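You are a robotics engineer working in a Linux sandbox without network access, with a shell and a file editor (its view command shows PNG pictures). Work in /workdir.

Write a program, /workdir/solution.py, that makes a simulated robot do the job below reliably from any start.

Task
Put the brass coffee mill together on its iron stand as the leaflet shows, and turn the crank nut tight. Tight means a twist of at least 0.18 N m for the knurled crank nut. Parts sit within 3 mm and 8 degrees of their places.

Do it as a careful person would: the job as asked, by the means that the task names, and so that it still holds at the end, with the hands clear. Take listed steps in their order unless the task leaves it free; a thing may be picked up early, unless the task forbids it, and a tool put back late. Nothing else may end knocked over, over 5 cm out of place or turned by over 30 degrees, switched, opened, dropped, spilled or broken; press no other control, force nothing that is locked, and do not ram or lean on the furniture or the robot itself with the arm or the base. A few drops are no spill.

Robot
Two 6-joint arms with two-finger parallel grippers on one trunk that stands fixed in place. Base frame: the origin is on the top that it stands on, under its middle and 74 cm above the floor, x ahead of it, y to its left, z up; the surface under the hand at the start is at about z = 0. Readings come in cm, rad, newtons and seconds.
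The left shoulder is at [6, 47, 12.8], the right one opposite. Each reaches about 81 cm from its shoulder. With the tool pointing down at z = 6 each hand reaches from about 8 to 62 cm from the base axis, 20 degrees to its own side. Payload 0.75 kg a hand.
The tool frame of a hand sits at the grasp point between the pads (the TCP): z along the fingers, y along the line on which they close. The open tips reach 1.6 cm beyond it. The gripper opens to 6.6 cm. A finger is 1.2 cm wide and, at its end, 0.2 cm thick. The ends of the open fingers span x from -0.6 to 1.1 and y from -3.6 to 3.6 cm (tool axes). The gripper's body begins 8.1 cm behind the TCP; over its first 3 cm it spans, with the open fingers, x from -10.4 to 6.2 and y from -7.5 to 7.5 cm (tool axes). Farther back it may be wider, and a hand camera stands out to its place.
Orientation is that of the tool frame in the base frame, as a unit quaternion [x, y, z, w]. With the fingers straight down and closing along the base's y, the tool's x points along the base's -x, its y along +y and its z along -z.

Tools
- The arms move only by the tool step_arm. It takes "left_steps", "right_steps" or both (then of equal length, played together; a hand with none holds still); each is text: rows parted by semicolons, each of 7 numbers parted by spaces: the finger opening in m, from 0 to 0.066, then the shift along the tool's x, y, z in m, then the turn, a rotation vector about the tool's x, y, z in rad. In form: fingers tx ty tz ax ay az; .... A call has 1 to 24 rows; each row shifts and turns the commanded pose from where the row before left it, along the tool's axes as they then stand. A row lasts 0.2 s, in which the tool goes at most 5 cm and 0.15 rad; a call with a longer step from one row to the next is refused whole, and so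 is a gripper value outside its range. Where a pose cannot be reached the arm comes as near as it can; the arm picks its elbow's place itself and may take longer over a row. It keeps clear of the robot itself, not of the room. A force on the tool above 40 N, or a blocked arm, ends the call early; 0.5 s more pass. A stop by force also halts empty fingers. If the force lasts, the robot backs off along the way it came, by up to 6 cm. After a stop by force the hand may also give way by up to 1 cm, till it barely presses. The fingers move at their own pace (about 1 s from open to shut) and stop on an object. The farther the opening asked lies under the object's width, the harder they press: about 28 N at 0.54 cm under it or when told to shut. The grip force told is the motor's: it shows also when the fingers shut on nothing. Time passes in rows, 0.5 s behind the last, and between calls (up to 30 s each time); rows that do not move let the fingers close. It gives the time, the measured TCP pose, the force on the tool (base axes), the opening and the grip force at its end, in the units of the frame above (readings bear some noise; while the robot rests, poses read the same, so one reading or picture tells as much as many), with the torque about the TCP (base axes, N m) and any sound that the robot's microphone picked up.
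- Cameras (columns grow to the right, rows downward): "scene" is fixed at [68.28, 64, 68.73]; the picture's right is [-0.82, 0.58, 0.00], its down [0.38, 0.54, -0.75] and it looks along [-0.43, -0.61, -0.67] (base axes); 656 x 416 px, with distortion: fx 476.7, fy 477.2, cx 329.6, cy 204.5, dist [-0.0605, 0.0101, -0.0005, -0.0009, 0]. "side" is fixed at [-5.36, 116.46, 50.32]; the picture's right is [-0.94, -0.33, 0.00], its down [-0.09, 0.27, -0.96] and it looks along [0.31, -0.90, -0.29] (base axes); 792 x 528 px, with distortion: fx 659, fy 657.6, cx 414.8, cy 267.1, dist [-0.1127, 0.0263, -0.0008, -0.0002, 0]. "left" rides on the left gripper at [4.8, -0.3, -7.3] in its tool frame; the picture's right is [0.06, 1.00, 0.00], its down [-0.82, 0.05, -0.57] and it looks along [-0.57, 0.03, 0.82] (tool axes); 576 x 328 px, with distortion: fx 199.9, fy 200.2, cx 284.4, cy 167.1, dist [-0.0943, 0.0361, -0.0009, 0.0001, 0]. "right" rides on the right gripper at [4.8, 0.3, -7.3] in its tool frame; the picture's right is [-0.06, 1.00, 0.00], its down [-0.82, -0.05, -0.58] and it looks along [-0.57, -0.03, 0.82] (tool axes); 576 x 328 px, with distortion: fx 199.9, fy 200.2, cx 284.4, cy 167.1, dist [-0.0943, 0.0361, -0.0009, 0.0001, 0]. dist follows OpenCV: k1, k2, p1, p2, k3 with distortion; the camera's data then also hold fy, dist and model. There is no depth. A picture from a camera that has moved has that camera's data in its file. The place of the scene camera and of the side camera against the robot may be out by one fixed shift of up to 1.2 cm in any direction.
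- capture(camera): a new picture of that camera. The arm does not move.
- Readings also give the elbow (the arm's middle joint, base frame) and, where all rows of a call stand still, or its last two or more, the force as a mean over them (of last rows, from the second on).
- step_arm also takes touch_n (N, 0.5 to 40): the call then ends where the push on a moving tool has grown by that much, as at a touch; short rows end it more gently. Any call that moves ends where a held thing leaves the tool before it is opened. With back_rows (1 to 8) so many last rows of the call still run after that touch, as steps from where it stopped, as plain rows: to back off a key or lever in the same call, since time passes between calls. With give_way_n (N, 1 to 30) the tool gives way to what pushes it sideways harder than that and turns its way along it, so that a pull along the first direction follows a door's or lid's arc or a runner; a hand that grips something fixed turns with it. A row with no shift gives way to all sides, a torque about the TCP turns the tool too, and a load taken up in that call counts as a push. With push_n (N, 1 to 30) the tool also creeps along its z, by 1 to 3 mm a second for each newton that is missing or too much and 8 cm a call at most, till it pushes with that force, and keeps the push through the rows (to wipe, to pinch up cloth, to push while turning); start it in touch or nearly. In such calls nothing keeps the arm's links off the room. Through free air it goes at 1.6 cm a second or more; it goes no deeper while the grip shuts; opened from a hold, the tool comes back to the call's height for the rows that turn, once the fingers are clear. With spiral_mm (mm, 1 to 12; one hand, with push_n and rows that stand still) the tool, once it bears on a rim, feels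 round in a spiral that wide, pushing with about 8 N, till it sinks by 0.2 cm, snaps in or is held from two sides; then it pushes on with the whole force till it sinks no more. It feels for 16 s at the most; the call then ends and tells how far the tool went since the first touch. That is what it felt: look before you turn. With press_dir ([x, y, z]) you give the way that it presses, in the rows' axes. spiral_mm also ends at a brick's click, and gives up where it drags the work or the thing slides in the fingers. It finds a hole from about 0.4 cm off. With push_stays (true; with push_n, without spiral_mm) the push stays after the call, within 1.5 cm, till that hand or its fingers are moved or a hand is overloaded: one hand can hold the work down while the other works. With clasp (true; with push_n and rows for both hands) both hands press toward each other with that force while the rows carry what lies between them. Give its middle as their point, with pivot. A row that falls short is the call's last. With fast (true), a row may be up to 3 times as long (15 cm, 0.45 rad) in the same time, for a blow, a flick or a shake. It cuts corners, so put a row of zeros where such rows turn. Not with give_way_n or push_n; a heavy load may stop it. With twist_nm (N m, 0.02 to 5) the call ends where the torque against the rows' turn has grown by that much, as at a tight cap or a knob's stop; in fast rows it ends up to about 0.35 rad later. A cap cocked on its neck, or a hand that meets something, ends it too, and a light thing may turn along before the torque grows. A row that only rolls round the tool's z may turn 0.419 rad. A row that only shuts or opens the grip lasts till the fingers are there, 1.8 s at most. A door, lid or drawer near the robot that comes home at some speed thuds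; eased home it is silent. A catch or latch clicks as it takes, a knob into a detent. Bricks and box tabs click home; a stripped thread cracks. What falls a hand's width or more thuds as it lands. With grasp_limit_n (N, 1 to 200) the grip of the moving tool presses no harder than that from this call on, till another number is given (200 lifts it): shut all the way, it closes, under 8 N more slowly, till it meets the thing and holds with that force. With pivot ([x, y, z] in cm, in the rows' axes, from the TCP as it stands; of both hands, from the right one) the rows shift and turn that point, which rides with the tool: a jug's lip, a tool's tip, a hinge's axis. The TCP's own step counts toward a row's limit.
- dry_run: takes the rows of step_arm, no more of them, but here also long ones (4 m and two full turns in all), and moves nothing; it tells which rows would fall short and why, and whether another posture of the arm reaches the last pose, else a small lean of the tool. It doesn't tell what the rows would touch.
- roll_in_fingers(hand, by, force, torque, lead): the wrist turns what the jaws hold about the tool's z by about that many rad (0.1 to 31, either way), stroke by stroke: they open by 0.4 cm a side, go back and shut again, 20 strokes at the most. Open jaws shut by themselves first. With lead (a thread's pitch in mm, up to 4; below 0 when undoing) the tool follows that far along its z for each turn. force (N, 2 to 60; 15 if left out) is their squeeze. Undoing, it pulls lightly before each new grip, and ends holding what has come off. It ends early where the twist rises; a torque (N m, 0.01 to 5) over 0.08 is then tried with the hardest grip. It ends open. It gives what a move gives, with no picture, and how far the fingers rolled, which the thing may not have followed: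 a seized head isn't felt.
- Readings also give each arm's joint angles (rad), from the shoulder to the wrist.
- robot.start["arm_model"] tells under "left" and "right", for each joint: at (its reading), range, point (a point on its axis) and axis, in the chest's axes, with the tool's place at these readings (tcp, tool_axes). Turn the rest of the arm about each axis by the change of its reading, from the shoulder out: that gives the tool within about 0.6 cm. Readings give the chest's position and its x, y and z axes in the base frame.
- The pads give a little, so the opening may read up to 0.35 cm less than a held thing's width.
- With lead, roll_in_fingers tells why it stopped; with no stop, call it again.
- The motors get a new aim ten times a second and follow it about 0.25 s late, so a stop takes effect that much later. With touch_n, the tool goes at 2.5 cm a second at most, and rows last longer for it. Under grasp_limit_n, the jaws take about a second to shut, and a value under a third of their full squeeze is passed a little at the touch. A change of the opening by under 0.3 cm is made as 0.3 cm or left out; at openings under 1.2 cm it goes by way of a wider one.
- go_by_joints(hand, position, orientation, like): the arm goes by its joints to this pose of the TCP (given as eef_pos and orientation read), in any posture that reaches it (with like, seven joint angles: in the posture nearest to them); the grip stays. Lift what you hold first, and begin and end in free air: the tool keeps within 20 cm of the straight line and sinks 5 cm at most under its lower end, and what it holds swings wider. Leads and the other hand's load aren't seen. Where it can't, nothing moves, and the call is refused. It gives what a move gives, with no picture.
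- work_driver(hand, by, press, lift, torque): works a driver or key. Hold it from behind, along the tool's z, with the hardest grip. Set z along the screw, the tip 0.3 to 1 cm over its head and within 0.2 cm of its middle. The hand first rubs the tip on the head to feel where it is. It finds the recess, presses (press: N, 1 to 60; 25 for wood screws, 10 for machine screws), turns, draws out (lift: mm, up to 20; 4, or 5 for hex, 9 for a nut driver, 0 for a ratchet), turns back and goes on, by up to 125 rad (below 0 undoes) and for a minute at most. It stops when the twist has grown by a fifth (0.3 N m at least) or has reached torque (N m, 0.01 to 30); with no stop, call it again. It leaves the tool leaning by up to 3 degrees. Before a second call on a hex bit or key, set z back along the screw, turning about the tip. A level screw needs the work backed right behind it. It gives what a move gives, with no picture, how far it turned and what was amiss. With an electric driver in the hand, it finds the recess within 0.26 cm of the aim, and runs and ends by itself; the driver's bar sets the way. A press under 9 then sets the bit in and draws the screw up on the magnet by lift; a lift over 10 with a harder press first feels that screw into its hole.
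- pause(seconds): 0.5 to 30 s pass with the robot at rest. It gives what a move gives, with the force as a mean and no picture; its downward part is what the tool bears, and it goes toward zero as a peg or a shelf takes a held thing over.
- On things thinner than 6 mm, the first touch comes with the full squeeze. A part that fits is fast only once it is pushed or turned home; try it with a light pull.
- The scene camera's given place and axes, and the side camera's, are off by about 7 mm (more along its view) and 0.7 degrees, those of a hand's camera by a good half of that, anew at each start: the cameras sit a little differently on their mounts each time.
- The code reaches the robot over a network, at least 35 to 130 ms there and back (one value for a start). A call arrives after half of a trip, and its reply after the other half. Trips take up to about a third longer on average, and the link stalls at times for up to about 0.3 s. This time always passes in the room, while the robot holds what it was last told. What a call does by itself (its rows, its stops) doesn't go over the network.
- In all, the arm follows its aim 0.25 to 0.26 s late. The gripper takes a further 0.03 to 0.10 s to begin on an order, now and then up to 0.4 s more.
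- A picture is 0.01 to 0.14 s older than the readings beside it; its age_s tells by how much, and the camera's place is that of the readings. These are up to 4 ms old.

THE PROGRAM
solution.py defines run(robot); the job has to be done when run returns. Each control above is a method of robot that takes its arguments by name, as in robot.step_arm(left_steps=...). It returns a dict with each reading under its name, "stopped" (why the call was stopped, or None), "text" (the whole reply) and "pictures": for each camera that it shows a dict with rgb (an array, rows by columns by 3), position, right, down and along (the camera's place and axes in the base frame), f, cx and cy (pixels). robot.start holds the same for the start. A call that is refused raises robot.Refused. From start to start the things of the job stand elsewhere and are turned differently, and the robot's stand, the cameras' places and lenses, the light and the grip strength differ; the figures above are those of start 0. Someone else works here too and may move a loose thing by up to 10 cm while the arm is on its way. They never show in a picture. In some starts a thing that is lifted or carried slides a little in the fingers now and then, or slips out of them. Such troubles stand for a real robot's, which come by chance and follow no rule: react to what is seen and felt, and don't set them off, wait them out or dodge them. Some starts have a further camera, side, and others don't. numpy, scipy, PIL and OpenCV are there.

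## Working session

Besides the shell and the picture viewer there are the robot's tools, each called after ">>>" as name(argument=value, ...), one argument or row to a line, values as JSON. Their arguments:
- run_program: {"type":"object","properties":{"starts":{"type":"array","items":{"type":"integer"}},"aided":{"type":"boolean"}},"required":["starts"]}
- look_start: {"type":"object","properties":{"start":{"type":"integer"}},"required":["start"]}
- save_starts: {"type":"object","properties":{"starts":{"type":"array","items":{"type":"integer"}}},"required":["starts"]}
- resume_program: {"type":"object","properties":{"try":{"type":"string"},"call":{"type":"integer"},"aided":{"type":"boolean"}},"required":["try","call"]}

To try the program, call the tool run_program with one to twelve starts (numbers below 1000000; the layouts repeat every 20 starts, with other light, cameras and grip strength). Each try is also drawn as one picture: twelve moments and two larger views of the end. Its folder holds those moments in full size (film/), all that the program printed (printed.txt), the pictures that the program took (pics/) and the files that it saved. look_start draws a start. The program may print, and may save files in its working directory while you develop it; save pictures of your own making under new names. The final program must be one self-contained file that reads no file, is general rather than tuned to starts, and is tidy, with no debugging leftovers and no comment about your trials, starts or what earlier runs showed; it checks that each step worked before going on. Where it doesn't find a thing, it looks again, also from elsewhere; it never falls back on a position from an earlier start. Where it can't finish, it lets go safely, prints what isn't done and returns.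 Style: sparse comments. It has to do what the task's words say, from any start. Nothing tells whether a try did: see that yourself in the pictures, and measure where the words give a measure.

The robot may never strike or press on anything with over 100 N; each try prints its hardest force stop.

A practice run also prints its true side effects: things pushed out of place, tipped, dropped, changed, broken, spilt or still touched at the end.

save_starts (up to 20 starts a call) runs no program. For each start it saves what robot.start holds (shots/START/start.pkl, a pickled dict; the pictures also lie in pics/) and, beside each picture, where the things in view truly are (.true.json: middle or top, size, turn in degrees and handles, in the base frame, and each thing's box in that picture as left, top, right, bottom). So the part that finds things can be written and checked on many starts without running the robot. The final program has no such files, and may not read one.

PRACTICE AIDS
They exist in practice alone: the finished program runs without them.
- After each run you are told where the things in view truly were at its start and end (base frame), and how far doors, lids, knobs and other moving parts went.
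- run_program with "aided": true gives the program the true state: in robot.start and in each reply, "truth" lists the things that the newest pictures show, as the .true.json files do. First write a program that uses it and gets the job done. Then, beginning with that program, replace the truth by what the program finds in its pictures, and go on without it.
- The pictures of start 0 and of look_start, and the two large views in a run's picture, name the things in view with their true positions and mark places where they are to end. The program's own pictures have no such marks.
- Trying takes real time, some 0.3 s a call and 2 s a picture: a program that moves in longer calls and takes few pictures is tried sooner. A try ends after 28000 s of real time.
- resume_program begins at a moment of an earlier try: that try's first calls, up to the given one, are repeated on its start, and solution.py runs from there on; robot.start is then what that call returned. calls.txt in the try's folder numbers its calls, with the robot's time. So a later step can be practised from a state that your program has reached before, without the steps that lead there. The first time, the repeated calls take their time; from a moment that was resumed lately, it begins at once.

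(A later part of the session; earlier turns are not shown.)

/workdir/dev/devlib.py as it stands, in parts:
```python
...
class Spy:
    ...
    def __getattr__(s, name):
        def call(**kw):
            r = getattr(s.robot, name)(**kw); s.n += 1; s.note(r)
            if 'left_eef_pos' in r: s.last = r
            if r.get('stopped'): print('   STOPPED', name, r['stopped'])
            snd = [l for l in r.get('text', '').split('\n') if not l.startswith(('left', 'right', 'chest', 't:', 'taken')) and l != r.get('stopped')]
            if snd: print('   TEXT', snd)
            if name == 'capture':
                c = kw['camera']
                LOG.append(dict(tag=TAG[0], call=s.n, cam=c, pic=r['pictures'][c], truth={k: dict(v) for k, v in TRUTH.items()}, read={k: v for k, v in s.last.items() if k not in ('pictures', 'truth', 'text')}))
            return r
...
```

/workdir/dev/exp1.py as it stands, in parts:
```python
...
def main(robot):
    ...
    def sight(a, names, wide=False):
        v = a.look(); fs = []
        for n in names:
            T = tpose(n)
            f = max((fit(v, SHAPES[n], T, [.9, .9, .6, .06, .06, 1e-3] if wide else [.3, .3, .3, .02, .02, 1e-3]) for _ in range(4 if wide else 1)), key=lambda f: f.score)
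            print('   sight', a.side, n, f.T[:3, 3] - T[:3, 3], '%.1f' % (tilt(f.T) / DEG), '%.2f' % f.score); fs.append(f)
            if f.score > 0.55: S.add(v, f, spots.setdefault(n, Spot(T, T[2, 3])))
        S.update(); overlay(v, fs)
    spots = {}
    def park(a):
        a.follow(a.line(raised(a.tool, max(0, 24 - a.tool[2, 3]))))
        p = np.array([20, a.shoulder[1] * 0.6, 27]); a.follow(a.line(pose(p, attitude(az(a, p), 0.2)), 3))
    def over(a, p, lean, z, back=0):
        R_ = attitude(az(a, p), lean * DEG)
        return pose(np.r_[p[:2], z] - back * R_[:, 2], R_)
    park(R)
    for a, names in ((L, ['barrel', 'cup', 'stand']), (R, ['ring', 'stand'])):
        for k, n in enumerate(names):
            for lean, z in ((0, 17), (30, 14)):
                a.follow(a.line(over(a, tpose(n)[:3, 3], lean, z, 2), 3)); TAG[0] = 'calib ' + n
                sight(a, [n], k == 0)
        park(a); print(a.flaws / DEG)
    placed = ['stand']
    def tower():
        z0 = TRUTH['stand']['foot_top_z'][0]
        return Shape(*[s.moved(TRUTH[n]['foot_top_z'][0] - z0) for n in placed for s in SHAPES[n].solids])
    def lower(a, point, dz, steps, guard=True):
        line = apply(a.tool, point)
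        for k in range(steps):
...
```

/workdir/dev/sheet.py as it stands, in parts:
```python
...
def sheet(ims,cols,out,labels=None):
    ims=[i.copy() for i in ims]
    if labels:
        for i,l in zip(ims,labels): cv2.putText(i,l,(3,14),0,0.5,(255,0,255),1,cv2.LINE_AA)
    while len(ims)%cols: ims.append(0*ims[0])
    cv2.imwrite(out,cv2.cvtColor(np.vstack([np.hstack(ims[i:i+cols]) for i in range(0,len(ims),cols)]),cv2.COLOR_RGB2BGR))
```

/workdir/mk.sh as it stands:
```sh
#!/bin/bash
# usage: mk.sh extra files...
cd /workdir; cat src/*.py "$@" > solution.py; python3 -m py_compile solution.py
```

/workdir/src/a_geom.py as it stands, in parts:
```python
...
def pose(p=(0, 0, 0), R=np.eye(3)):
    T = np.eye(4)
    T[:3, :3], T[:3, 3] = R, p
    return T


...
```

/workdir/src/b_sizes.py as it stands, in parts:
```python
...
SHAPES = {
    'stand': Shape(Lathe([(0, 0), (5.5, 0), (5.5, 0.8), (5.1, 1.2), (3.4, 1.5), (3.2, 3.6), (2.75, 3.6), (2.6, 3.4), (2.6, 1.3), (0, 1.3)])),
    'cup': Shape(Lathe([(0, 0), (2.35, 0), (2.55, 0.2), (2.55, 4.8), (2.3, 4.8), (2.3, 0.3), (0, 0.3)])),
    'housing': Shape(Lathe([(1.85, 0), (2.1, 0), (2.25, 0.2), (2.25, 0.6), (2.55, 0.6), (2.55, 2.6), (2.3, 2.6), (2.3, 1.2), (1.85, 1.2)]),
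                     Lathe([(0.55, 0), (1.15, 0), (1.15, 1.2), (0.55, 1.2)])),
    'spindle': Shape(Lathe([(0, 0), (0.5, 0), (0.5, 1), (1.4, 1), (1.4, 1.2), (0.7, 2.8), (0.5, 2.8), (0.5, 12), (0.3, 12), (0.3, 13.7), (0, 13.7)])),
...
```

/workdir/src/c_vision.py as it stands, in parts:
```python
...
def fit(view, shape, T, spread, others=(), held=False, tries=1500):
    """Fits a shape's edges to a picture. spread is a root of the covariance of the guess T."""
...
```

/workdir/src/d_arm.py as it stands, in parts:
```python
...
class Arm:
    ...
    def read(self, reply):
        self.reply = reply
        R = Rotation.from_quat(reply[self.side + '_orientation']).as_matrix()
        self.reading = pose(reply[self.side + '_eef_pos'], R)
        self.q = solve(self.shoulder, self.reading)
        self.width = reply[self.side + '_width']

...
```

```bash
cd /workdir && grep -v "stops so far" runs/009_start3/printed.txt | head -170; ls runs/009_start3
```

```text
[ 4.8  -0.49 -7.51]
[ 5.03  0.52 -7.08]
   sight left barrel [ 1.12  0.62 -0.08] 3.8 0.19
   sight left barrel [ 0.17  1.07 -1.29] 2.4 0.66
   sight left cup [ 0.07 -0.72  0.11] 0.7 0.21
   sight left cup [ 0.62 -0.92  0.23] 0.3 0.12
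   sight left stand [0.13 0.11 0.01] 0.2 0.05
   sight left stand [-0.37  1.31 -0.46] 4.5 0.49
[-0.   -0.45 -0.32  2.12  0.56  1.04 -0.46 -0.2   0.04 -0.05  0.04  0.03]
   sight right ring [-0.19 -0.27 -0.39] 1.1 0.78
   sight right ring [ 0.46 -0.39 -0.09] 0.4 0.83
   sight right stand [ 0.4  -0.48  0.65] 1.0 0.77
   sight right stand [ 0.52 -0.27  0.22] 0.7 0.75
[ 0.   -0.1  -0.43 -0.85  0.34  1.24  0.72 -0.4   0.67 -0.01  0.    0.03]
pick cup [-0.76 -0.2  -0.2 ] 0.1477895698820803 cup c[21.7, 12.3, 3.6] tilt 0 yaw -41.0 z[1.2, 6.0]
 settle 0.36133060549537976
 width 0.27 32.9 cup c[22.4, 11.3, 3.8] tilt 5 yaw -47.0 z[1.1, 6.5]
 held [ 0.27 -0.04  0.06] 0.17511614553065813 [20.8  12.54  4.66] 2.9197707304173877 cup c[22.3, 11.5, 7.6] tilt 5 yaw -47.0 z[4.9, 10.3]
 hover [-0.01 -0.06] tower [29.1  -3.05  1.36] 0.9 0.1 0.08 0.09 cup c[30.8, -4.1, 8.5] tilt 2 yaw -46.0 z[6.0, 11.0] stand c[29.0, -3.0, 3.0] tilt 0 yaw -90.0 z[1.2, 4.8]
 settle 0.4521959802796759
 hover [-0.01 -0.24] tower [29.35 -2.79  1.34] 0.5 0.2 0.07 0.10 cup c[31.1, -3.9, 7.7] tilt 3 yaw -46.0 z[5.2, 10.2] stand c[29.0, -3.0, 3.0] tilt 0 yaw -90.0 z[1.2, 4.8]
 settle 0.20264046808872074
 hover [ 0.23 -0.12] tower [29.36 -2.78  1.26] 1.9 0.2 0.06 0.11 cup c[31.3, -3.7, 8.2] tilt 2 yaw -46.0 z[5.7, 10.7] stand c[29.0, -3.0, 3.0] tilt 0 yaw -90.0 z[1.2, 4.8]
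 settle 0.04369311427585345
 hover [ 0.48 -0.34] tower [28.92 -2.46  1.32] 1.5 0.2 0.06 0.10 cup c[31.0, -3.8, 7.9] tilt 1 yaw -46.0 z[5.5, 10.4] stand c[29.0, -3.0, 3.0] tilt 0 yaw -90.0 z[1.2, 4.8]
 settle 0.19666206764888705
     lower [-0.15  0.12 -0.49] lag [-2.76 -9.38 13.22  1.64 -0.37  2.1 ] F [0.8, -3.5, 1.0] 0.23
     lower [-0.    0.   -0.53] lag [-3.57 -5.09 13.03  8.2  -1.67 -1.88] F [0.5, -1.5, 0.2] 0.23
     lower [ 0.03 -0.1  -0.65] lag [-2.21 -4.04 16.82  4.78 -2.68  2.85] F [-0.5, -1.6, 2.4] 0.23
     lower [ 0.04  0.03 -0.92] lag [-3.49 -2.02 15.07  6.31 -1.57 -2.2 ] F [-1.9, 1.0, 2.6] 0.23
     lower [ 0.08  0.   -0.94] lag [-2.97  1.67 17.95  3.31 -4.62 -0.02] F [0.1, -1.6, 5.2] 0.23
     lower [ 0.11 -0.08 -1.  ] lag [-2.57  4.4  20.67  2.64 -5.64  0.75] F [-0.3, -2.0, 7.4] 0.27
     lower [ 0.16 -0.16 -1.01] lag [-2.65  7.64 24.56  2.38 -8.14 -0.04] F [-0.4, 1.8, 9.1] 0.27
 pressed cup c[30.7, -3.5, 7.3] tilt 4 yaw -47.0 z[4.7, 9.9] stand c[29.0, -3.0, 3.0] tilt 0 yaw -90.0 z[1.2, 4.8]
 released cup c[31.1, -2.0, 7.3] tilt 7 yaw -68.0 z[4.6, 10.1]
pick housing [0.38 0.43 0.11] 0.13721143165262872 housing c[24.0, 20.0, 2.5] tilt 0 yaw -90.0 z[1.2, 3.8]
 settle 0.10023449200014786
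 width 3.5 32.7 housing c[23.9, 20.1, 2.5] tilt 0 yaw -100.0 z[1.2, 3.8]
 held [0.42 0.43 0.34] 0.2046742564095997 [23.75 21.74  3.81] 5.760288607319355 housing c[23.1, 20.9, 5.3] tilt 3 yaw -99.0 z[3.8, 6.8]
 hover [-0.4   0.22] tower [29.17 -3.3   1.26] 1.4 0.3 0.47 0.08 housing c[27.5, -4.2, 9.5] tilt 5 yaw -111.0 z[8.0, 11.0] stand c[29.0, -3.0, 3.0] tilt 0 yaw -90.0 z[1.2, 4.8]
 settle 0.27297884748201995
 hover [-0.22  0.19] tower [29.24 -3.53  1.2 ] 1.9 0.3 0.42 0.07 housing c[27.6, -4.5, 9.4] tilt 4 yaw -110.0 z[8.0, 10.9] stand c[29.0, -3.0, 3.0] tilt 0 yaw -90.0 z[1.2, 4.8]
 settle 0.8020501613264168
 hover [-0.37 -1.4 ] tower [29.16 -2.73  1.17] 1.1 0.0 0.12 0.08 housing c[28.7, -4.5, 9.9] tilt 23 yaw -113.0 z[7.2, 12.5] stand c[29.0, -3.0, 3.0] tilt 0 yaw -90.0 z[1.2, 4.8]
   STOPPED step_arm stopped in row 1 (left hand): the arm was blocked; the commanded pose is now the measured one
 settle 1.1936013369649126
 hover [-0.87  0.19] tower [29.38 -3.4   1.21] 1.7 0.4 0.13 0.08 housing c[28.4, -3.8, 9.8] tilt 21 yaw -116.0 z[7.3, 12.3] stand c[29.1, -3.0, 3.0] tilt 0 yaw -90.0 z[1.2, 4.8]
   STOPPED step_arm stopped in row 1 (left hand): the arm was blocked; the commanded pose is now the measured one
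 settle 0.20104484750614768
     lower [ 0.15 -0.15 -0.03] lag [13.32 10.75 10.72  4.74 -5.03  6.52] F [0.0, -3.2, 4.7] 0.49
     lower [ 0.13 -0.16 -0.05] lag [12.08 13.92 15.72  1.58  0.35  4.36] F [-0.8, -1.4, 4.2] 0.49
     lower [ 0.13 -0.14 -0.06] lag [11.92 17.45 19.97 -2.13  1.87  5.51] F [-0.1, -3.5, 4.6] 0.49
     lower [ 0.12 -0.14 -0.08] lag [12.12 20.39 24.85 -6.4   2.43  7.14] F [1.6, -5.4, 8.4] 0.49
 pressed housing c[29.3, -4.1, 8.7] tilt 19 yaw -113.0 z[6.3, 11.0] stand c[31.1, -1.6, 3.0] tilt 0 yaw -92.0 z[1.2, 4.8]
 released housing c[29.2, -4.1, 8.5] tilt 19 yaw -112.0 z[6.2, 10.9]
pick spindle [ 0.33 -0.22 -0.04] 0.6692533327963024 spindle c[40.7, -15.0, 8.4] tilt 0 yaw -92.0 z[1.6, 15.3]
 settle 0.08542285660915157
 width 0.91 32.8 spindle c[40.7, -15.1, 8.5] tilt 1 yaw -91.0 z[1.6, 15.3]
 held [-0.17 -0.14 -0.05] 0.669809042099986 [ 41.31 -15.55   5.25] 2.0444681512528375 spindle c[40.8, -15.3, 12.0] tilt 2 yaw -86.0 z[5.1, 18.9]
 hover [-0.09  0.18] tower [31.48 -1.95  1.15] 0.8 0.5 0.68 0.26 spindle c[30.7, -1.8, 17.2] tilt 4 yaw -67.0 z[10.3, 24.2] stand c[31.1, -1.6, 3.0] tilt 0 yaw -92.0 z[1.2, 4.8]
 settle 0.38272539735401495
 hover [0.35 0.22] tower [31.36 -2.13  1.34] 0.7 0.8 0.67 0.31 spindle c[31.0, -1.8, 17.5] tilt 3 yaw -67.0 z[10.6, 24.5] stand c[31.1, -1.6, 3.0] tilt 0 yaw -92.0 z[1.2, 4.8]
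 settle 0.4229721463401374
 hover [-0.04  0.18] tower [31.37 -2.13  1.37] 0.5 0.8 0.67 0.31 spindle c[30.7, -1.9, 17.6] tilt 3 yaw -67.0 z[10.7, 24.5] stand c[31.1, -1.6, 3.0] tilt 0 yaw -92.0 z[1.2, 4.8]
 settle 0.484436550394515
 hover [-0.54 -0.41] tower [31.53 -1.94  1.16] 0.5 0.4 0.67 0.26 spindle c[30.5, -2.2, 16.8] tilt 2 yaw -67.0 z[9.9, 23.8] stand c[31.1, -1.6, 3.0] tilt 0 yaw -92.0 z[1.2, 4.8]
 settle 0.28031380394061034
     lower [-0.   -0.03 -0.46] lag [-6.81 -0.4   6.77  5.47 -0.75 -3.65] F [-0.2, 2.4, 2.2] 0.91
     lower [ 0.05  0.02 -0.79] lag [-7.28 -3.64 10.65  8.49 -3.49 -5.27] F [0.1, 0.4, 0.8] 0.91
     lower [-0.   -0.1  -1.15] lag [-6.08 -2.9   8.85  8.13 -4.8  -7.28] F [1.1, 0.0, 2.2] 0.91
     lower [ 0.02 -0.02 -1.27] lag [-4.85 -1.12 11.36  5.72 -8.56 -3.32] F [0.4, 0.7, 1.2] 0.91
     lower [ 0.09  0.08 -1.42] lag [-5.37  0.85 11.33  7.62 -3.77 -5.28] F [0.2, 1.8, 2.8] 0.91
     lower [ 0.13  0.13 -1.62] lag [-4.55  1.32 13.12  5.91 -3.45 -3.52] F [0.5, 1.7, 3.0] 0.91
     lower [ 0.17  0.18 -1.82] lag [-4.86  1.23 16.05  7.35 -4.6  -4.46] F [1.2, 1.9, 6.2] 0.91
     lower [ 0.23  0.36 -1.83] lag [-5.84  4.29 18.29  8.66 -0.53 -6.69] F [0.3, 4.2, 7.6] 0.91
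     lower [ 0.35  0.51 -1.87] lag [-5.    5.62 22.51  7.37  1.54 -5.81] F [2.0, 4.4, 8.8] 0.91
     lower [ 0.38  0.63 -1.89] lag [-3.99  9.91 22.9   2.81  5.09 -1.24] F [1.4, 4.6, 10.7] 0.91
 pressed spindle c[31.3, -1.4, 15.6] tilt 3 yaw -66.0 z[8.7, 22.6] stand c[31.1, -1.6, 3.0] tilt 0 yaw -92.0 z[1.2, 4.8]
 released spindle c[38.7, 10.1, 2.1] tilt 95 yaw -39.0 z[-0.1, 4.3]
['stand c[31.1, -1.6, 3.0] tilt 0 yaw -92.0 z[1.2, 4.8]', 'cup c[31.0, -1.4, 5.9] tilt 11 yaw -49.0 z[2.9, 8.8]', 'housing c[26.0, -7.3, 3.8] tilt 90 yaw -41.0 z[0.3, 7.2]', 'spindle c[38.7, 10.1, 2.1] tilt 95 yaw -39.0 z[-0.1, 4.3]']
calls.txt
film
film.png
log.pkl
ov_001.jpg
ov_002.jpg
ov_003.jpg
ov_004.jpg
ov_005.jpg
ov_006.jpg
ov_007.jpg
ov_008.jpg
ov_009.jpg
ov_010.jpg
ov_011.jpg
ov_012.jpg
ov_013.jpg
ov_014.jpg
ov_015.jpg
ov_016.jpg
ov_020.jpg
ov_021.jpg
ov_022.jpg
ov_023.jpg
ov_024.jpg
ov_025.jpg
ov_029.jpg
ov_030.jpg
ov_031.jpg
ov_032.jpg
ov_033.jpg
ov_034.jpg
pics
printed.txt
solution.py
```

View /workdir/runs/009_start3/film.png

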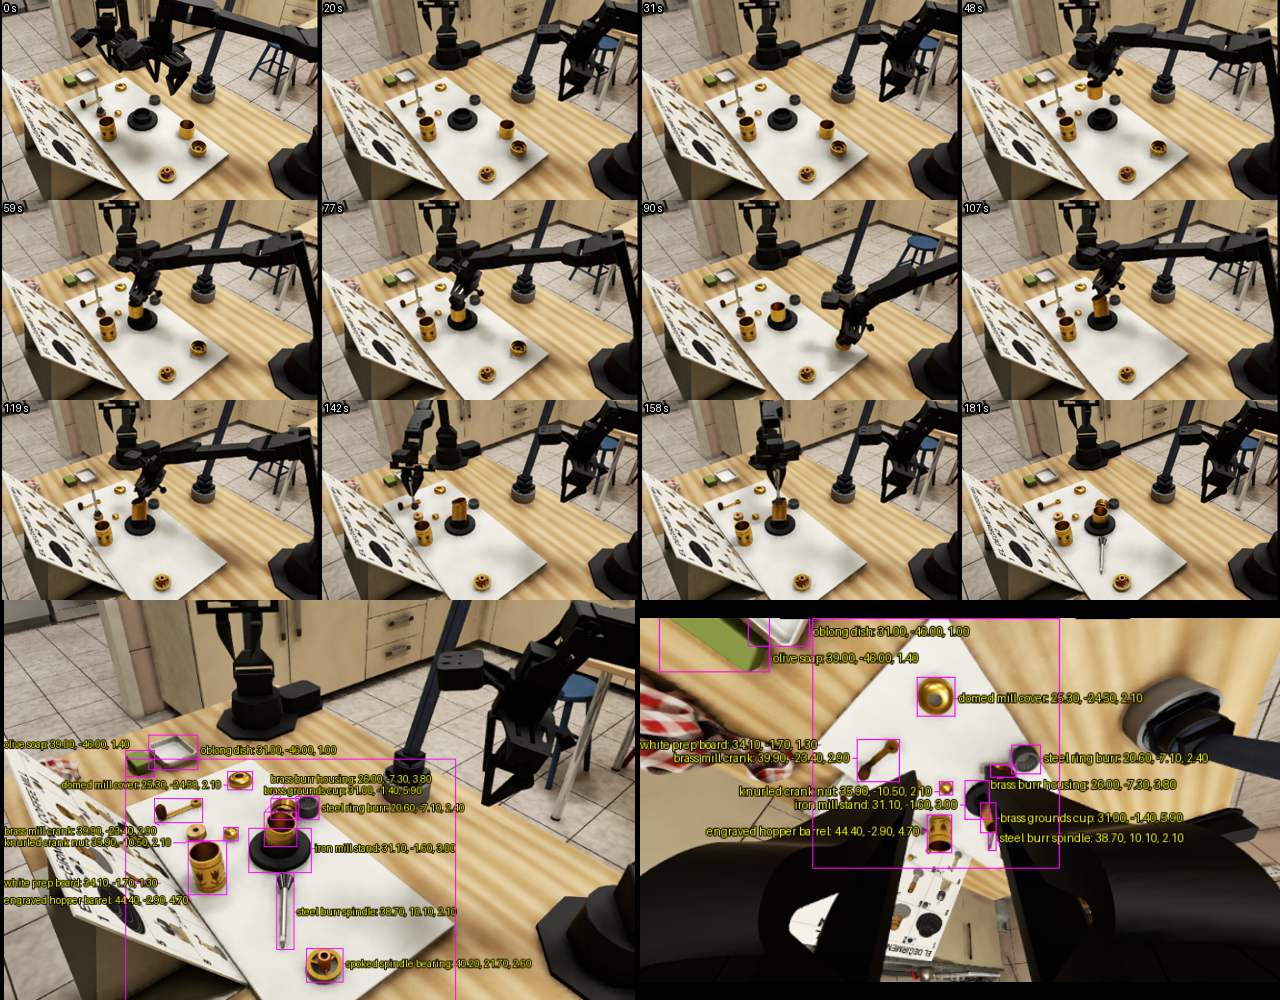

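```bash
cd /workdir && cat dev/sheet.py && python3 -c "
import cv2,sys
sys.path.insert(0,'dev')
from sheet import sheet
ids=[1,2,3,4,5,6,11,13,14]
ims=[cv2.resize(cv2.imread('runs/009_start3/ov_%03d.jpg'%i)[:,:,::-1],None,fx=.55,fy=.55,interpolation=cv2.INTER_AREA) for i in ids]
sheet(ims,3,'pics/s.png',[str(i) for i in ids])
"
```

```text
import cv2,numpy as np,pickle,sys
def sheet(ims,cols,out,labels=None):
    ims=[i.copy() for i in ims]
    if labels:
        for i,l in zip(ims,labels): cv2.putText(i,l,(3,14),0,0.5,(255,0,255),1,cv2.LINE_AA)
    while len(ims)%cols: ims.append(0*ims[0])
    cv2.imwrite(out,cv2.cvtColor(np.vstack([np.hstack(ims[i:i+cols]) for i in range(0,len(ims),cols)]),cv2.COLOR_RGB2BGR))
```

View /workdir/pics/s.png

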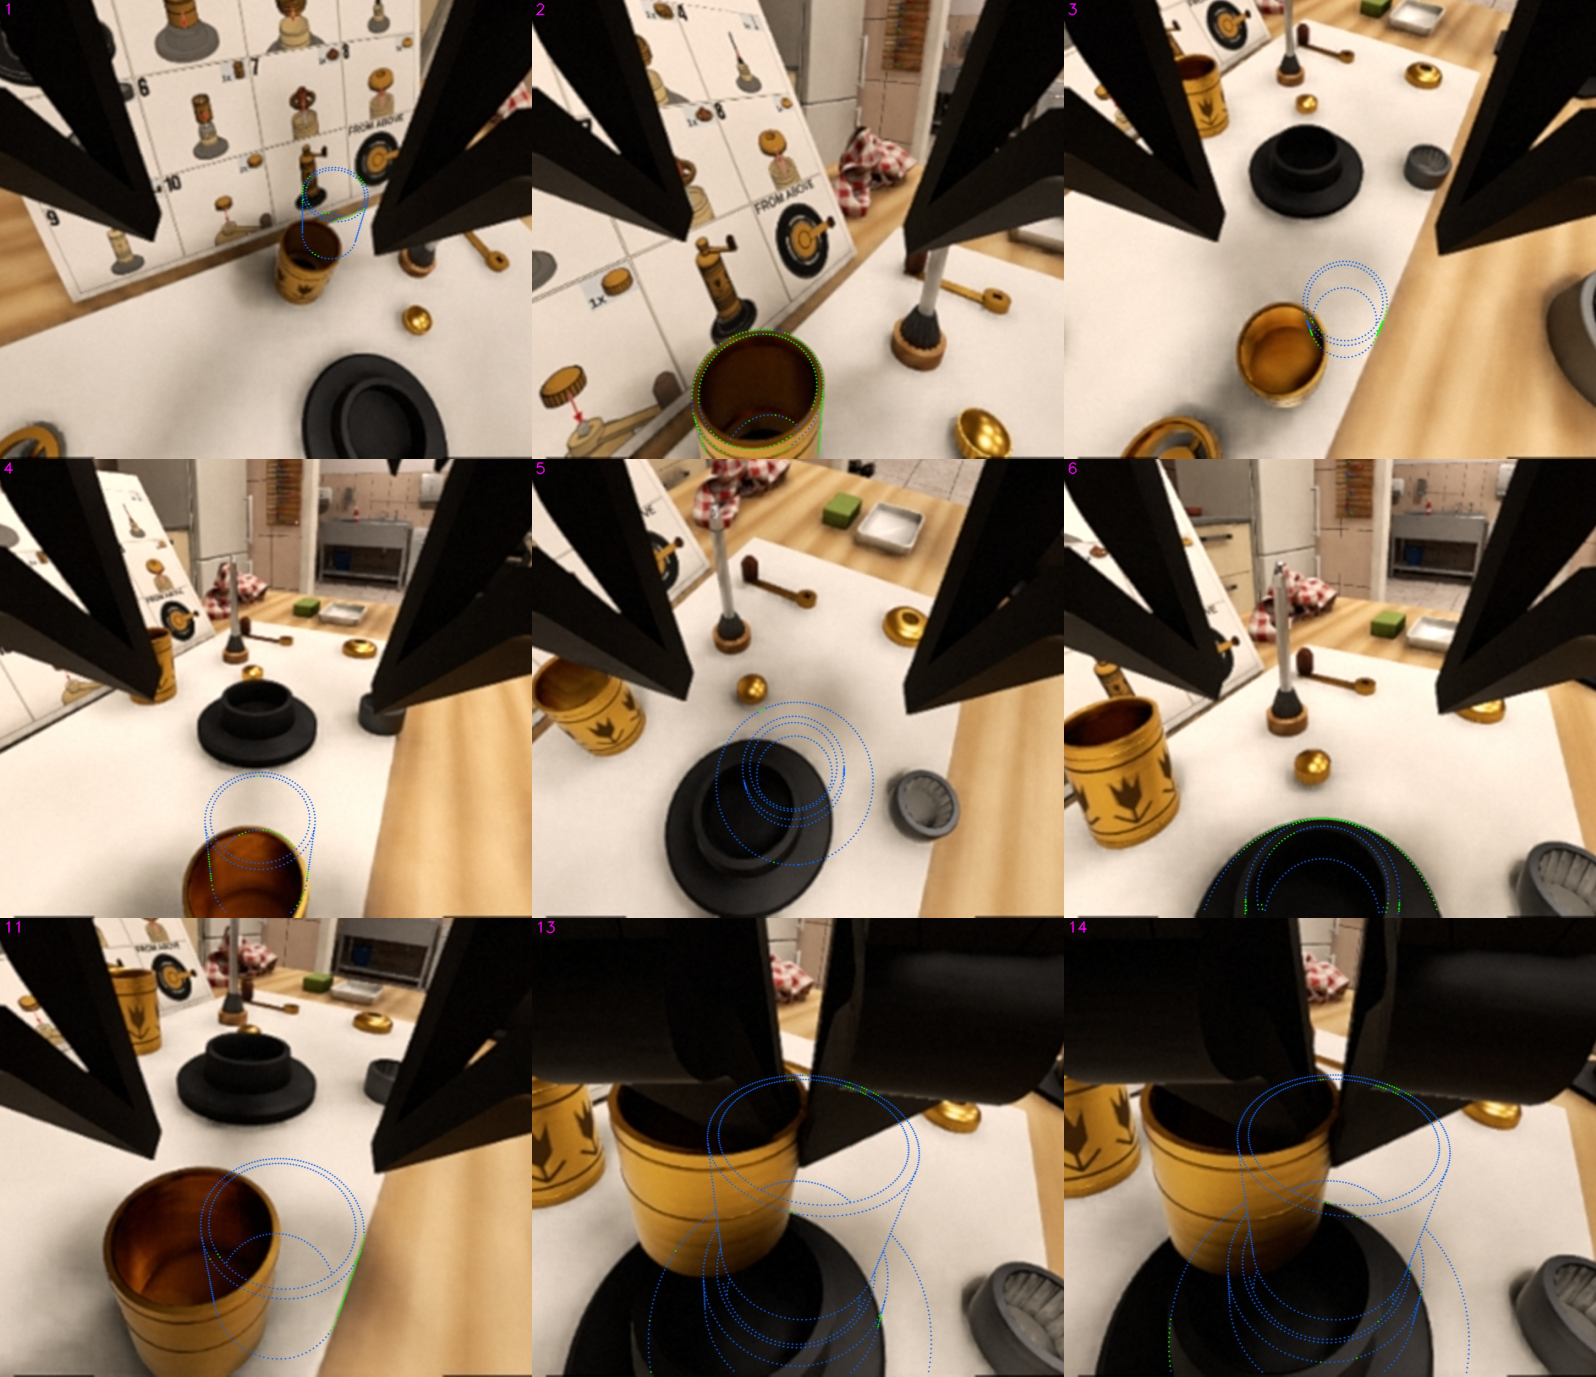

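```bash
cd /workdir && python3 -c "
import pickle
L=pickle.load(open('runs/009_start3/log.pkl','rb'))
print(L[0]['truth']['barrel']); print(L[0]['truth']['stand']); print(L[-1]['truth']['spindle'])
"; cat shots/3/pics/*left.true.json | head -60; head -30 runs/009_start3/calls.txt | cut -c1-200
```

```text
{'name': 'engraved hopper barrel', 'centre': [42.4, -3.8, 4.7], 'size': [5.1, 5.1, 7.0], 'yaw': -88.0, 'tilt': 0, 'foot_top_z': [1.2, 8.2]}
{'name': 'iron mill stand', 'centre': [29.0, -3.0, 3.0], 'size': [11.0, 11.0, 3.6], 'yaw': -90.0, 'tilt': 0, 'foot_top_z': [1.2, 4.8]}
{'name': 'steel burr spindle', 'centre': [38.7, 10.1, 2.1], 'size': [2.8, 2.8, 13.7], 'yaw': -39.0, 'tilt': 95, 'foot_top_z': [-0.1, 4.3]}
{"time_s": 0.0, "things": [{"name": "iron mill stand", "centre": [29.0, -3.0, 3.0], "size": [11.0, 11.0, 3.6], "yaw": -90.0, "tilt": 0, "foot_top_z": [1.2, 4.8], "box": [147, -1, 228, 85]}, {"name": "brass grounds cup", "centre": [21.7, 12.3, 3.6], "size": [5.1, 5.1, 4.8], "yaw": -41.0, "tilt": 0, "foot_top_z": [1.2, 6.0], "box": [286, -1, 306, 3]}, {"name": "brass burr housing", "centre": [24.0, 20.0, 2.5], "size": [5.1, 5.1, 2.6], "yaw": -90.0, "tilt": 0, "foot_top_z": [1.2, 3.8], "box": [336, -1, 382, 25]}, {"name": "steel burr spindle", "centre": [39.0, -16.0, 8.4], "size": [2.8, 2.8, 13.7], "yaw": -90.0, "tilt": 0, "foot_top_z": [1.6, 15.3], "box": [57, 102, 139, 147]}, {"name": "steel ring burr", "centre": [18.7, -8.8, 2.4], "size": [4.4, 4.4, 2.4], "yaw": -43.0, "tilt": 0, "foot_top_z": [1.2, 3.6]}, {"name": "engraved hopper barrel", "centre": [42.4, -3.8, 4.7], "size": [5.1, 5.1, 7.0], "yaw": -88.0, "tilt": 0, "foot_top_z": [1.2, 8.2], "box": [172, 113, 216, 135]}, {"name": "spoked spindle bearing", "centre": [37.4, 20.6, 2.6], "size": [5.1, 5.1, 2.8], "yaw":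 -54.0, "tilt": 0, "foot_top_z": [1.2, 4.0], "box": [328, 88, 360, 120]}, {"name": "domed mill cover", "centre": [24.0, -26.0, 2.1], "size": [5.1, 5.1, 1.7], "yaw": -90.0, "tilt": 0, "foot_top_z": [1.2, 2.9], "box": [-40, -21, 36, 18]}, {"name": "brass mill crank", "centre": [38.6, -24.5, 2.9], "size": [9.3, 2.1, 3.3], "yaw": 0.0, "tilt": 0, "foot_top_z": [1.2, 4.5], "box": [67, 78, 104, 134]}, {"name": "knurled crank nut", "centre": [34.1, -11.7, 2.1], "size": [2.6, 2.6, 1.8], "yaw": -105.0, "tilt": 0, "foot_top_z": [1.2, 3.0], "box": [135, 71, 156, 89]}, {"name": "white prep board", "centre": [32.0, -3.0, 1.3], "size": [60.0, 30.0, 2.6], "yaw": -90.0, "tilt": 0, "foot_top_z": [0.0, 2.6], "box": [-51, -24, 413, 154]}, {"name": "coffee mill leaflet", "centre": [58.3, -4.5, 13.3], "size": [42.0, 19.3, 26.5], "yaw": -90.0, "tilt": 0, "foot_top_z": [0.0, 26.5], "box": [69, 154, 312, 336]}, {"name": "olive soap", "centre": [39.0, -46.0, 1.4], "size": [6.6, 4.2, 2.8], "yaw": -90.0, "tilt": 0, "foot_top_z": [0.0, 2.8], "box": [-28, 87, 10, 112]}, {"name": "oblong dish", "centre": [31.0, -46.0, 1.0], "size": [11.0, 8.0, 2.0], "yaw": -90.0, "tilt": 0, "foot_top_z": [0.0, 2.0], "box": [-31, 60, -20, 77]}]}1 1.0 s step_arm
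2 3.2 s step_arm
3 4.7 s step_arm
4 4.7 s capture
5 6.9 s step_arm
6 7.0 s capture
7 9.5 s step_arm
8 9.6 s capture
9 11.2 s step_arm
10 11.2 s capture
11 13.3 s step_arm
12 13.4 s capture
13 15.0 s step_arm
14 15.1 s capture
15 16.7 s step_arm
16 19.5 s step_arm
17 21.7 s step_arm
18 21.7 s capture
19 23.4 s step_arm
20 23.4 s capture
21 25.2 s step_arm
22 25.2 s capture
23 26.9 s step_arm
24 26.9 s capture
25 28.6 s step_arm
26 31.0 s step_arm
27 31.8 s step_arm
28 33.5 s step_arm
29 35.7 s step_arm
30 35.8 s capture
```

```bash
cd /workdir && python3 - <<'E'
import re
s=open('dev/devlib.py').read()
s=s.replace("'t:', 'taken')","'t:', 'taken', 'stops so far')")
open('dev/devlib.py','w').write(s)
s=open('dev/exp1.py').read()
s=s.replace("""            f = max((fit(v, SHAPES[n], T, [.9, .9, .6, .06, .06, 1e-3] if wide else [.3, .3, .3, .02, .02, 1e-3]) for _ in range(4 if wide else 1)), key=lambda f: f.score)
""","""            grid = [(x, y) for x in np.arange(-3.6, 3.7, 1.2) for y in np.arange(-3.6, 3.7, 1.2)] if wide else [(0, 0)] * 3
            f = max((fit(v, SHAPES[n], pose((x, y, 0)) @ T, [.5, .5, .5, .05, .05, 1e-3], tries=500) for x, y in grid), key=lambda f: f.score)
""")
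s=s.replace("for lean, z in ((0, 17), (30, 14)):","for lean, z, back in ((0, 17, 1), (25, 6, 9)):").replace("lean, z, 2), 3))","lean, z, back), 3))")
s=s.replace("((L, ['barrel', 'cup', 'stand']), (R, ['ring', 'stand']))","((L, ['stand', 'cup', 'housing']), (R, ['stand', 'ring']))")
s=s.replace("sight(a, [n], k == 0)","sight(a, [n], k == 0)")
open('dev/exp1.py','w').write(s)
E
./mk.sh dev/devlib.py dev/exp1.py
```

```text
(no output)
```

>>> run_program(
  starts=[3],
  aided=true,
)

```text
start 3: the program ran to its end; ended at 155 s after 165 calls; force stops 0; side effects: none; picture: runs/010_start3/film.png
truly, at the start (base frame, cm): iron mill stand middle [29.0, -3.0, 3.0], turned -90.0 degrees; brass grounds cup middle [21.7, 12.3, 3.6], turned -41.0 degrees; brass burr housing middle [24.0, 20.0, 2.5], turned -90.0 degrees; steel burr spindle middle [39.0, -16.0, 8.4], turned -90.0 degrees; steel ring burr middle [18.7, -8.8, 2.4], turned -43.0 degrees; engraved hopper barrel middle [42.4, -3.8, 4.7], turned -88.0 degrees; spoked spindle bearing middle [37.4, 20.6, 2.6], turned -54.0 degrees; domed mill cover middle [24.0, -26.0, 2.1], turned -90.0 degrees; brass mill crank middle [38.6, -24.5, 2.9], turned 0.0 degrees; knurled crank nut middle [34.1, -11.7, 2.1], turned -105.0 degrees; white prep board middle [32.0, -3.0, 1.3], turned -90.0 degrees; coffee mill leaflet middle [58.3, -4.5, 13.3], turned -90.0 degrees; olive soap middle [39.0, -46.0, 1.4], turned -90.0 degrees; oblong dish middle [31.0, -46.0, 1.0], turned -90.0 degrees
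truly, at the end (base frame, cm): iron mill stand middle [29.0, -3.0, 3.0], turned -90.0 degrees; brass grounds cup middle [29.0, -3.0, 5.0], turned -40.0 degrees; brass burr housing middle [29.1, -3.0, 7.9], turned -99.0 degrees; steel burr spindle middle [31.1, 1.6, 6.7], turned 25.0 degrees; steel ring burr middle [18.7, -8.8, 2.4], turned -43.0 degrees; engraved hopper barrel middle [42.4, -3.8, 4.7], turned -88.0 degrees; spoked spindle bearing middle [37.4, 20.6, 2.6], turned -54.0 degrees; domed mill cover middle [24.0, -26.0, 2.1], turned -90.0 degrees; brass mill crank middle [38.6, -24.5, 2.9], turned 0.0 degrees; knurled crank nut middle [34.1, -11.7, 2.1], turned -105.0 degrees; oblong dish middle [31.0, -46.0, 1.0], turned -90.0 degrees; olive soap middle [39.0, -46.0, 1.4], turned -90.0 degrees; white prep board middle [32.0, -3.0, 1.3], turned -90.0 degrees
07  0.03] 0.6744150014503592 spindle c[39.0, -16.0, 8.4] tilt 0 yaw -90.0 z[1.6, 15.3]
 settle 0.035869612425019286
 width 0.87 32.9 spindle c[39.0, -16.0, 8.4] tilt 0 yaw -89.0 z[1.6, 15.3]
 held [-0.15 -0.06  0.29] 0.6405025299698983 [ 39.38 -16.05   5.16] 2.3225657558860617 spindle c[39.0, -16.1, 12.1] tilt 1 yaw -87.0 z[5.3, 19.0]
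 hover [-0.09  0.19] tower [29.09 -3.29  1.3 ] 1.5 0.9 0.63 0.65 spindle c[28.6, -3.5, 17.3] tilt 3 yaw -67.0 z[10.4, 24.2] stand c[29.0, -3.0, 3.0] tilt 0 yaw -90.0 z[1.2, 4.8]
 settle 0.04790684719607741
 hover [0.05 0.07] tower [29.07 -3.31  1.31] 0.4 0.9 0.64 0.65 spindle c[28.9, -3.5, 17.4] tilt 1 yaw -68.0 z[10.5, 24.2] stand c[29.0, -3.0, 3.0] tilt 0 yaw -90.0 z[1.2, 4.8]
 settle 0.13196212902494356
 hover [-0.04  0.03] tower [29.08 -3.31  1.27] 1.1 0.9 0.63 0.67 spindle c[28.8, -3.5, 17.3] tilt 1 yaw -68.0 z[10.5, 24.2] stand c[29.0, -3.0, 3.0] tilt 0 yaw -90.0 z[1.2, 4.8]
     lower [-0.04 -0.3  -0.66] lag [-1.17  2.62  1.93  9.91  1.72 -8.39] F [1.6, 1.2, 0.8] 0.87
     lower [-0.19  0.02 -0.67] lag [-0.99  4.54  5.81  5.98 -6.07 -8.8 ] F [-0.3, 1.1, 2.0] 0.87
     lower [-0.08  0.02 -0.95] lag [-0.18  6.86  1.63 -4.1  -1.93  2.09] F [0.2, 0.2, 1.0] 0.87
     lower [ 0.09  0.01 -1.34] lag [-1.39  4.49  2.01  2.78 -0.13 -3.24] F [0.5, 1.1, 2.6] 0.87
     lower [ 0.12 -0.04 -1.47] lag [-1.8   6.97  4.38  6.25 -4.52 -3.72] F [0.3, 0.5, 2.1] 0.87
     lower [ 0.15  0.06 -1.75] lag [-1.75  2.62 11.43  4.9  -8.94 -3.03] F [-0.8, 0.8, 1.5] 0.87
     lower [ 0.13 -0.02 -2.1 ] lag [-1.22  4.67  6.89  4.3  -6.49 -1.99] F [-0.1, 1.3, 2.3] 0.87
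     lower [ 0.14  0.01 -2.4 ] lag [-2.06  5.23  5.4   6.73 -3.56 -5.74] F [0.6, 1.1, 3.1] 0.87
     lower [ 0.11 -0.09 -2.67] lag [-0.68  7.33  4.12  4.27 -6.14 -2.99] F [0.1, 1.3, 2.5] 0.87
     lower [ 0.17  0.13 -2.69] lag [-0.87 10.29  6.47  0.92 -1.38  2.7 ] F [0.3, 2.3, 5.1] 0.87
     lower [ 0.31  0.32 -2.68] lag [-1.2  13.31  9.13  3.33  3.99  0.44] F [0.6, 2.3, 6.7] 0.91
     lower [ 0.34  0.47 -2.7 ] lag [-1.3  15.11 14.31  1.98  2.52 -0.72] F [1.2, 2.4, 8.1] 0.91
 pressed spindle c[29.0, -3.3, 14.6] tilt 2 yaw -66.0 z[7.7, 21.5] stand c[29.0, -3.0, 3.0] tilt 0 yaw -90.0 z[1.2, 4.8]
 released spindle c[31.1, 1.6, 6.7] tilt 142 yaw 25.0 z[0.2, 13.3]
['stand c[29.0, -3.0, 3.0] tilt 0 yaw -90.0 z[1.2, 4.8]', 'cup c[29.0, -3.0, 5.0] tilt 0 yaw -40.0 z[2.6, 7.4]', 'housing c[29.1, -3.0, 7.9] tilt 0 yaw -99.0 z[6.6, 9.2]', 'spindle c[31.1, 1.6, 6.7] tilt 142 yaw 25.0 z[0.2, 13.3]']
```

```bash
cd /workdir && head -75 runs/010_start3/printed.txt; cat > dev/ovs.py <<'E'
import cv2,sys,glob
sys.path.insert(0,'/workdir/dev')
from sheet import sheet
d=glob.glob('/workdir/runs/%s*'%sys.argv[1])[0]
ids=[int(a) for a in sys.argv[3:]]; cols=int(sys.argv[2])
ims=[cv2.imread(d+'/ov_%03d.jpg'%i)[:,:,::-1] for i in ids]
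f=min(1,1500/cols/ims[0].shape[1])
sheet([cv2.resize(i,None,fx=f,fy=f,interpolation=cv2.INTER_AREA) for i in ims],cols,'/workdir/pics/s.png',[str(i) for i in ids])
E
ls runs/010_start3 | tr '\n' ' '
```

```text
[ 4.8  -0.49 -7.51]
[ 5.03  0.52 -7.08]
   sight left stand [ 0.39  2.83 -0.59] 3.6 0.73
   sight left stand [ 0.92  0.26 -0.2 ] 0.1 0.66
   sight left cup [ 1.08  0.1  -1.07] 3.0 0.68
   sight left cup [ 0.9   0.49 -0.15] 1.5 0.75
   sight left housing [0.89 0.33 0.44] 1.7 0.72
   sight left housing [ 0.94  0.08 -0.16] 0.3 0.64
[-0.01 -1.5   0.   -1.31 -3.46  1.12  0.57  0.32  0.57 -0.01  0.1   0.03]
   sight right stand [-0.26 -0.34  0.14] 1.1 0.79
   sight right stand [ 0.13 -0.   -0.07] 1.1 0.74
   sight right ring [ 0.1  -0.05 -0.48] 1.4 0.78
   sight right ring [ 0.08 -0.04 -0.12] 1.8 0.80
[ 0.23 -0.11 -0.37 -0.63  0.14  1.04  0.73 -0.48  0.88  0.02  0.12  0.03]
pick cup [ 0.46 -0.05  0.2 ] 0.745490510117124 cup c[21.7, 12.3, 3.6] tilt 0 yaw -41.0 z[1.2, 6.0]
 settle 0.07252706764269301
 width 5.02 33.0 cup c[21.7, 12.3, 3.6] tilt 0 yaw -41.0 z[1.2, 6.0]
 held [-0.12  0.04 -0.04] 0.7366501650603625 [22.26 12.1   5.41] 0.1806315382941907 cup c[21.8, 12.2, 7.6] tilt 0 yaw -41.0 z[5.1, 10.0]
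 hover [0.17 0.39] tower [29.1  -3.33  1.6 ] 1.2 0.6 0.75 0.60 cup c[29.2, -2.7, 7.8] tilt 0 yaw -41.0 z[5.4, 10.2] stand c[29.0, -3.0, 3.0] tilt 0 yaw -90.0 z[1.2, 4.8]
 settle 0.24916897283022615
 hover [-0.   -0.19] tower [29.03 -3.3   1.58] 0.2 0.5 0.75 0.55 cup c[29.0, -3.2, 8.0] tilt 1 yaw -41.0 z[5.5, 10.4] stand c[29.0, -3.0, 3.0] tilt 0 yaw -90.0 z[1.2, 4.8]
 settle 0.24552156677956083
 hover [-0.04 -0.2 ] tower [29.07 -3.31  1.57] 0.5 1.3 0.75 0.54 cup c[28.9, -3.1, 8.0] tilt 1 yaw -41.0 z[5.5, 10.4] stand c[29.0, -3.0, 3.0] tilt 0 yaw -90.0 z[1.2, 4.8]
 settle 0.17302034415548453
 hover [ 0.08 -0.1 ] tower [29.06 -3.3   1.59] 0.7 0.6 0.76 0.55 cup c[29.1, -3.1, 7.8] tilt 2 yaw -41.0 z[5.3, 10.3] stand c[29.0, -3.0, 3.0] tilt 0 yaw -90.0 z[1.2, 4.8]
 settle 0.05591251996406796
     lower [-0.04  0.25 -0.6 ] lag [ 4.13 -3.04  6.9  -4.97 -0.98 -6.34] F [-1.1, 0.3, 0.3] 5.02
     lower [ 0.01  0.07 -0.69] lag [ 3.97 -1.01  8.78 -6.88 -6.94  2.05] F [-0.7, -0.3, 1.0] 5.02
     lower [ 0.04  0.03 -0.93] lag [  4.56  -3.05  14.59 -11.48 -14.48   4.72] F [0.1, 1.0, 1.4] 5.02
     lower [ 0.04 -0.02 -1.2 ] lag [  3.8   -4.43  18.12 -10.72 -17.53   3.47] F [-1.0, -0.1, 1.8] 5.02
     lower [ 0.02  0.01 -1.47] lag [  4.52  -1.9   14.55 -12.41 -14.79   5.12] F [0.6, -0.5, 1.1] 5.02
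     lower [ 0.03  0.   -1.88] lag [  3.21  -3.8   14.06  -8.7  -13.05   2.23] F [0.3, 0.0, 1.4] 5.02
     lower [-0.05  0.05 -2.37] lag [ 3.39 -0.73  0.89 -6.21  0.99  2.95] F [0.7, -2.4, 0.4] 5.02
     lower [-0.01 -0.01 -2.39] lag [ 3.46  3.09  3.37 -6.96 -0.9   3.61] F [0.8, -1.1, 0.5] 5.02
     lower [-0.   -0.03 -2.66] lag [ 3.46  2.61  5.29 -7.16 -2.32  3.9 ] F [-1.0, 0.0, 0.9] 5.02
     lower [ 0.02 -0.07 -2.7 ] lag [ 3.11  6.32  7.23 -6.76 -5.06  5.3 ] F [0.4, -0.4, 3.9] 5.02
     lower [ 0.06 -0.16 -2.75] lag [ 3.46  8.95 10.69 -7.65 -6.73  6.31] F [-0.5, 1.0, 7.8] 5.02
     lower [ 0.07 -0.18 -2.77] lag [ 3.54 14.35 10.05 -7.84 -7.    3.9 ] F [-2.0, 0.9, 10.8] 5.02
 pressed cup c[29.1, -3.1, 5.0] tilt 1 yaw -41.0 z[2.6, 7.5] stand c[29.0, -3.0, 3.0] tilt 0 yaw -90.0 z[1.2, 4.8]
 released cup c[29.1, -3.1, 5.0] tilt 0 yaw -41.0 z[2.6, 7.4]
pick housing [ 0.63 -0.22  0.26] 0.5957745025565956 housing c[24.0, 20.0, 2.5] tilt 0 yaw -90.0 z[1.2, 3.8]
 settle 0.11797970355401936
 width 5.02 32.6 housing c[23.8, 19.9, 2.5] tilt 0 yaw -90.0 z[1.2, 3.8]
 held [-0.15 -0.18  0.07] 0.5359401494011875 [24.54 19.39  5.62] 0.4828076987704505 housing c[23.9, 19.7, 6.8] tilt 0 yaw -90.0 z[5.5, 8.1]
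 hover [-0.3   0.59] tower [29.1  -3.32  1.6 ] 1.6 0.8 0.54 0.66 housing c[28.7, -2.4, 9.2] tilt 1 yaw -99.0 z[7.8, 10.5] stand c[29.0, -3.0, 3.0] tilt 0 yaw -90.0 z[1.2, 4.8]
 settle 0.3710911072920027
 hover [ 0.   -0.02] tower [29.08 -3.27  1.6 ] 0.4 0.4 0.54 0.62 housing c[29.0, -3.0, 8.7] tilt 1 yaw -99.0 z[7.3, 10.1] stand c[29.0, -3.0, 3.0] tilt 0 yaw -90.0 z[1.2, 4.8]
     lower [ 0.04 -0.15 -0.04] lag [ 0.8  -8.91 -9.02  1.28  0.98  1.66] F [-0.4, -0.3, 0.4] 5.02
     lower [ 0.15 -0.07 -0.37] lag [  0.13 -10.24  -7.18   1.8    4.71  -0.12] F [-0.4, -0.3, 0.2] 5.02
     lower [ 0.09 -0.04 -0.43] lag [ 0.5  -7.24 -3.26 -7.28  1.99  4.47] F [0.7, -1.7, 2.4] 5.02
     lower [-0.02 -0.15 -0.5 ] lag [-2.38 -2.23 -5.87  5.93 10.15  1.9 ] F [1.4, -3.5, 8.5] 5.02
     lower [ 0.02 -0.25 -0.49] lag [-2.61  0.87 -1.43  7.26  8.08  1.35] F [0.4, -1.3, 9.6] 5.02
 pressed housing c[29.0, -3.2, 8.2] tilt 2 yaw -99.0 z[6.8, 9.6] stand c[29.0, -3.0, 3.0] tilt 0 yaw -90.0 z[1.2, 4.8]
 released housing c[29.0, -3.1, 7.9] tilt 0 yaw -99.0 z[6.6, 9.2]
pick spindle [ 0.2  -0.07  0.03] 0.6744150014503592 spindle c[39.0, -16.0, 8.4] tilt 0 yaw -90.0 z[1.6, 15.3]
 settle 0.035869612425019286
 width 0.87 32.9 spindle c[39.0, -16.0, 8.4] tilt 0 yaw -89.0 z[1.6, 15.3]
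 held [-0.15 -0.06  0.29] 0.6405025299698983 [ 39.38 -16.05   5.16] 2.3225657558860617 spindle c[39.0, -16.1, 12.1] tilt 1 yaw -87.0 z[5.3, 19.0]
 hover [-0.09  0.19] tower [29.09 -3.29  1.3 ] 1.5 0.9 0.63 0.65 spindle c[28.6, -3.5, 17.3] tilt 3 yaw -67.0 z[10.4, 24.2] stand c[29.0, -3.0, 3.0] tilt 0 yaw -90.0 z[1.2, 4.8]
 settle 0.04790684719607741
 hover [0.05 0.07] tower [29.07 -3.31  1.31] 0.4 0.9 0.64 0.65 spindle c[28.9, -3.5, 17.4] tilt 1 yaw -68.0 z[10.5, 24.2] stand c[29.0, -3.0, 3.0] tilt 0 yaw -90.0 z[1.2, 4.8]
 settle 0.13196212902494356
 hover [-0.04  0.03] tower [29.08 -3.31  1.27] 1.1 0.9 0.63 0.67 spindle c[28.8, -3.5, 17.3] tilt 1 yaw -68.0 z[10.5, 24.2] stand c[29.0, -3.0, 3.0] tilt 0 yaw -90.0 z[1.2, 4.8]
     lower [-0.04 -0.3  -0.66] lag [-1.17  2.62  1.93  9.91  1.72 -8.39] F [1.6, 1.2, 0.8] 0.87
     lower [-0.19  0.02 -0.67] lag [-0.99  4.54  5.81  5.98 -6.07 -8.8 ] F [-0.3, 1.1, 2.0] 0.87
     lower [-0.08  0.02 -0.95] lag [-0.18  6.86  1.63 -4.1  -1.93  2.09] F [0.2, 0.2, 1.0] 0.87
     lower [ 0.09  0.01 -1.34] lag [-1.39  4.49  2.01  2.78 -0.13 -3.24] F [0.5, 1.1, 2.6] 0.87
     lower [ 0.12 -0.04 -1.47] lag [-1.8   6.97  4.38  6.25 -4.52 -3.72] F [0.3, 0.5, 2.1] 0.87
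     lower [ 0.15  0.06 -1.75] lag [-1.75  2.62 11.43  4.9  -8.94 -3.03] F [-0.8, 0.8, 1.5] 0.87
     lower [ 0.13 -0.02 -2.1 ] lag [-1.22  4.67  6.89  4.3  -6.49 -1.99] F [-0.1, 1.3, 2.3] 0.87
     lower [ 0.14  0.01 -2.4 ] lag [-2.06  5.23  5.4   6.73 -3.56 -5.74] F [0.6, 1.1, 3.1] 0.87
     lower [ 0.11 -0.09 -2.67] lag [-0.68  7.33  4.12  4.27 -6.14 -2.99] F [0.1, 1.3, 2.5] 0.87
     lower [ 0.17  0.13 -2.69] lag [-0.87 10.29  6.47  0.92 -1.38  2.7 ] F [0.3, 2.3, 5.1] 0.87
     lower [ 0.31  0.32 -2.68] lag [-1.2  13.31  9.13  3.33  3.99  0.44] F [0.6, 2.3, 6.7] 0.91
     lower [ 0.34  0.47 -2.7 ] lag [-1.3  15.11 14.31  1.98  2.52 -0.72] F [1.2, 2.4, 8.1] 0.91
calls.txt film film.png log.pkl ov_001.jpg ov_002.jpg ov_003.jpg ov_004.jpg ov_005.jpg ov_006.jpg ov_007.jpg ov_008.jpg ov_009.jpg ov_010.jpg ov_011.jpg ov_012.jpg ov_013.jpg ov_014.jpg ov_015.jpg ov_016.jpg ov_020.jpg ov_021.jpg ov_022.jpg ov_023.jpg ov_027.jpg ov_028.jpg ov_029.jpg ov_030.jpg ov_031.jpg pics printed.txt solution.py 
```

```bash
cd /workdir && python3 dev/ovs.py 010 2 5 13 20 22 27 31
```

```text
(no output)
```

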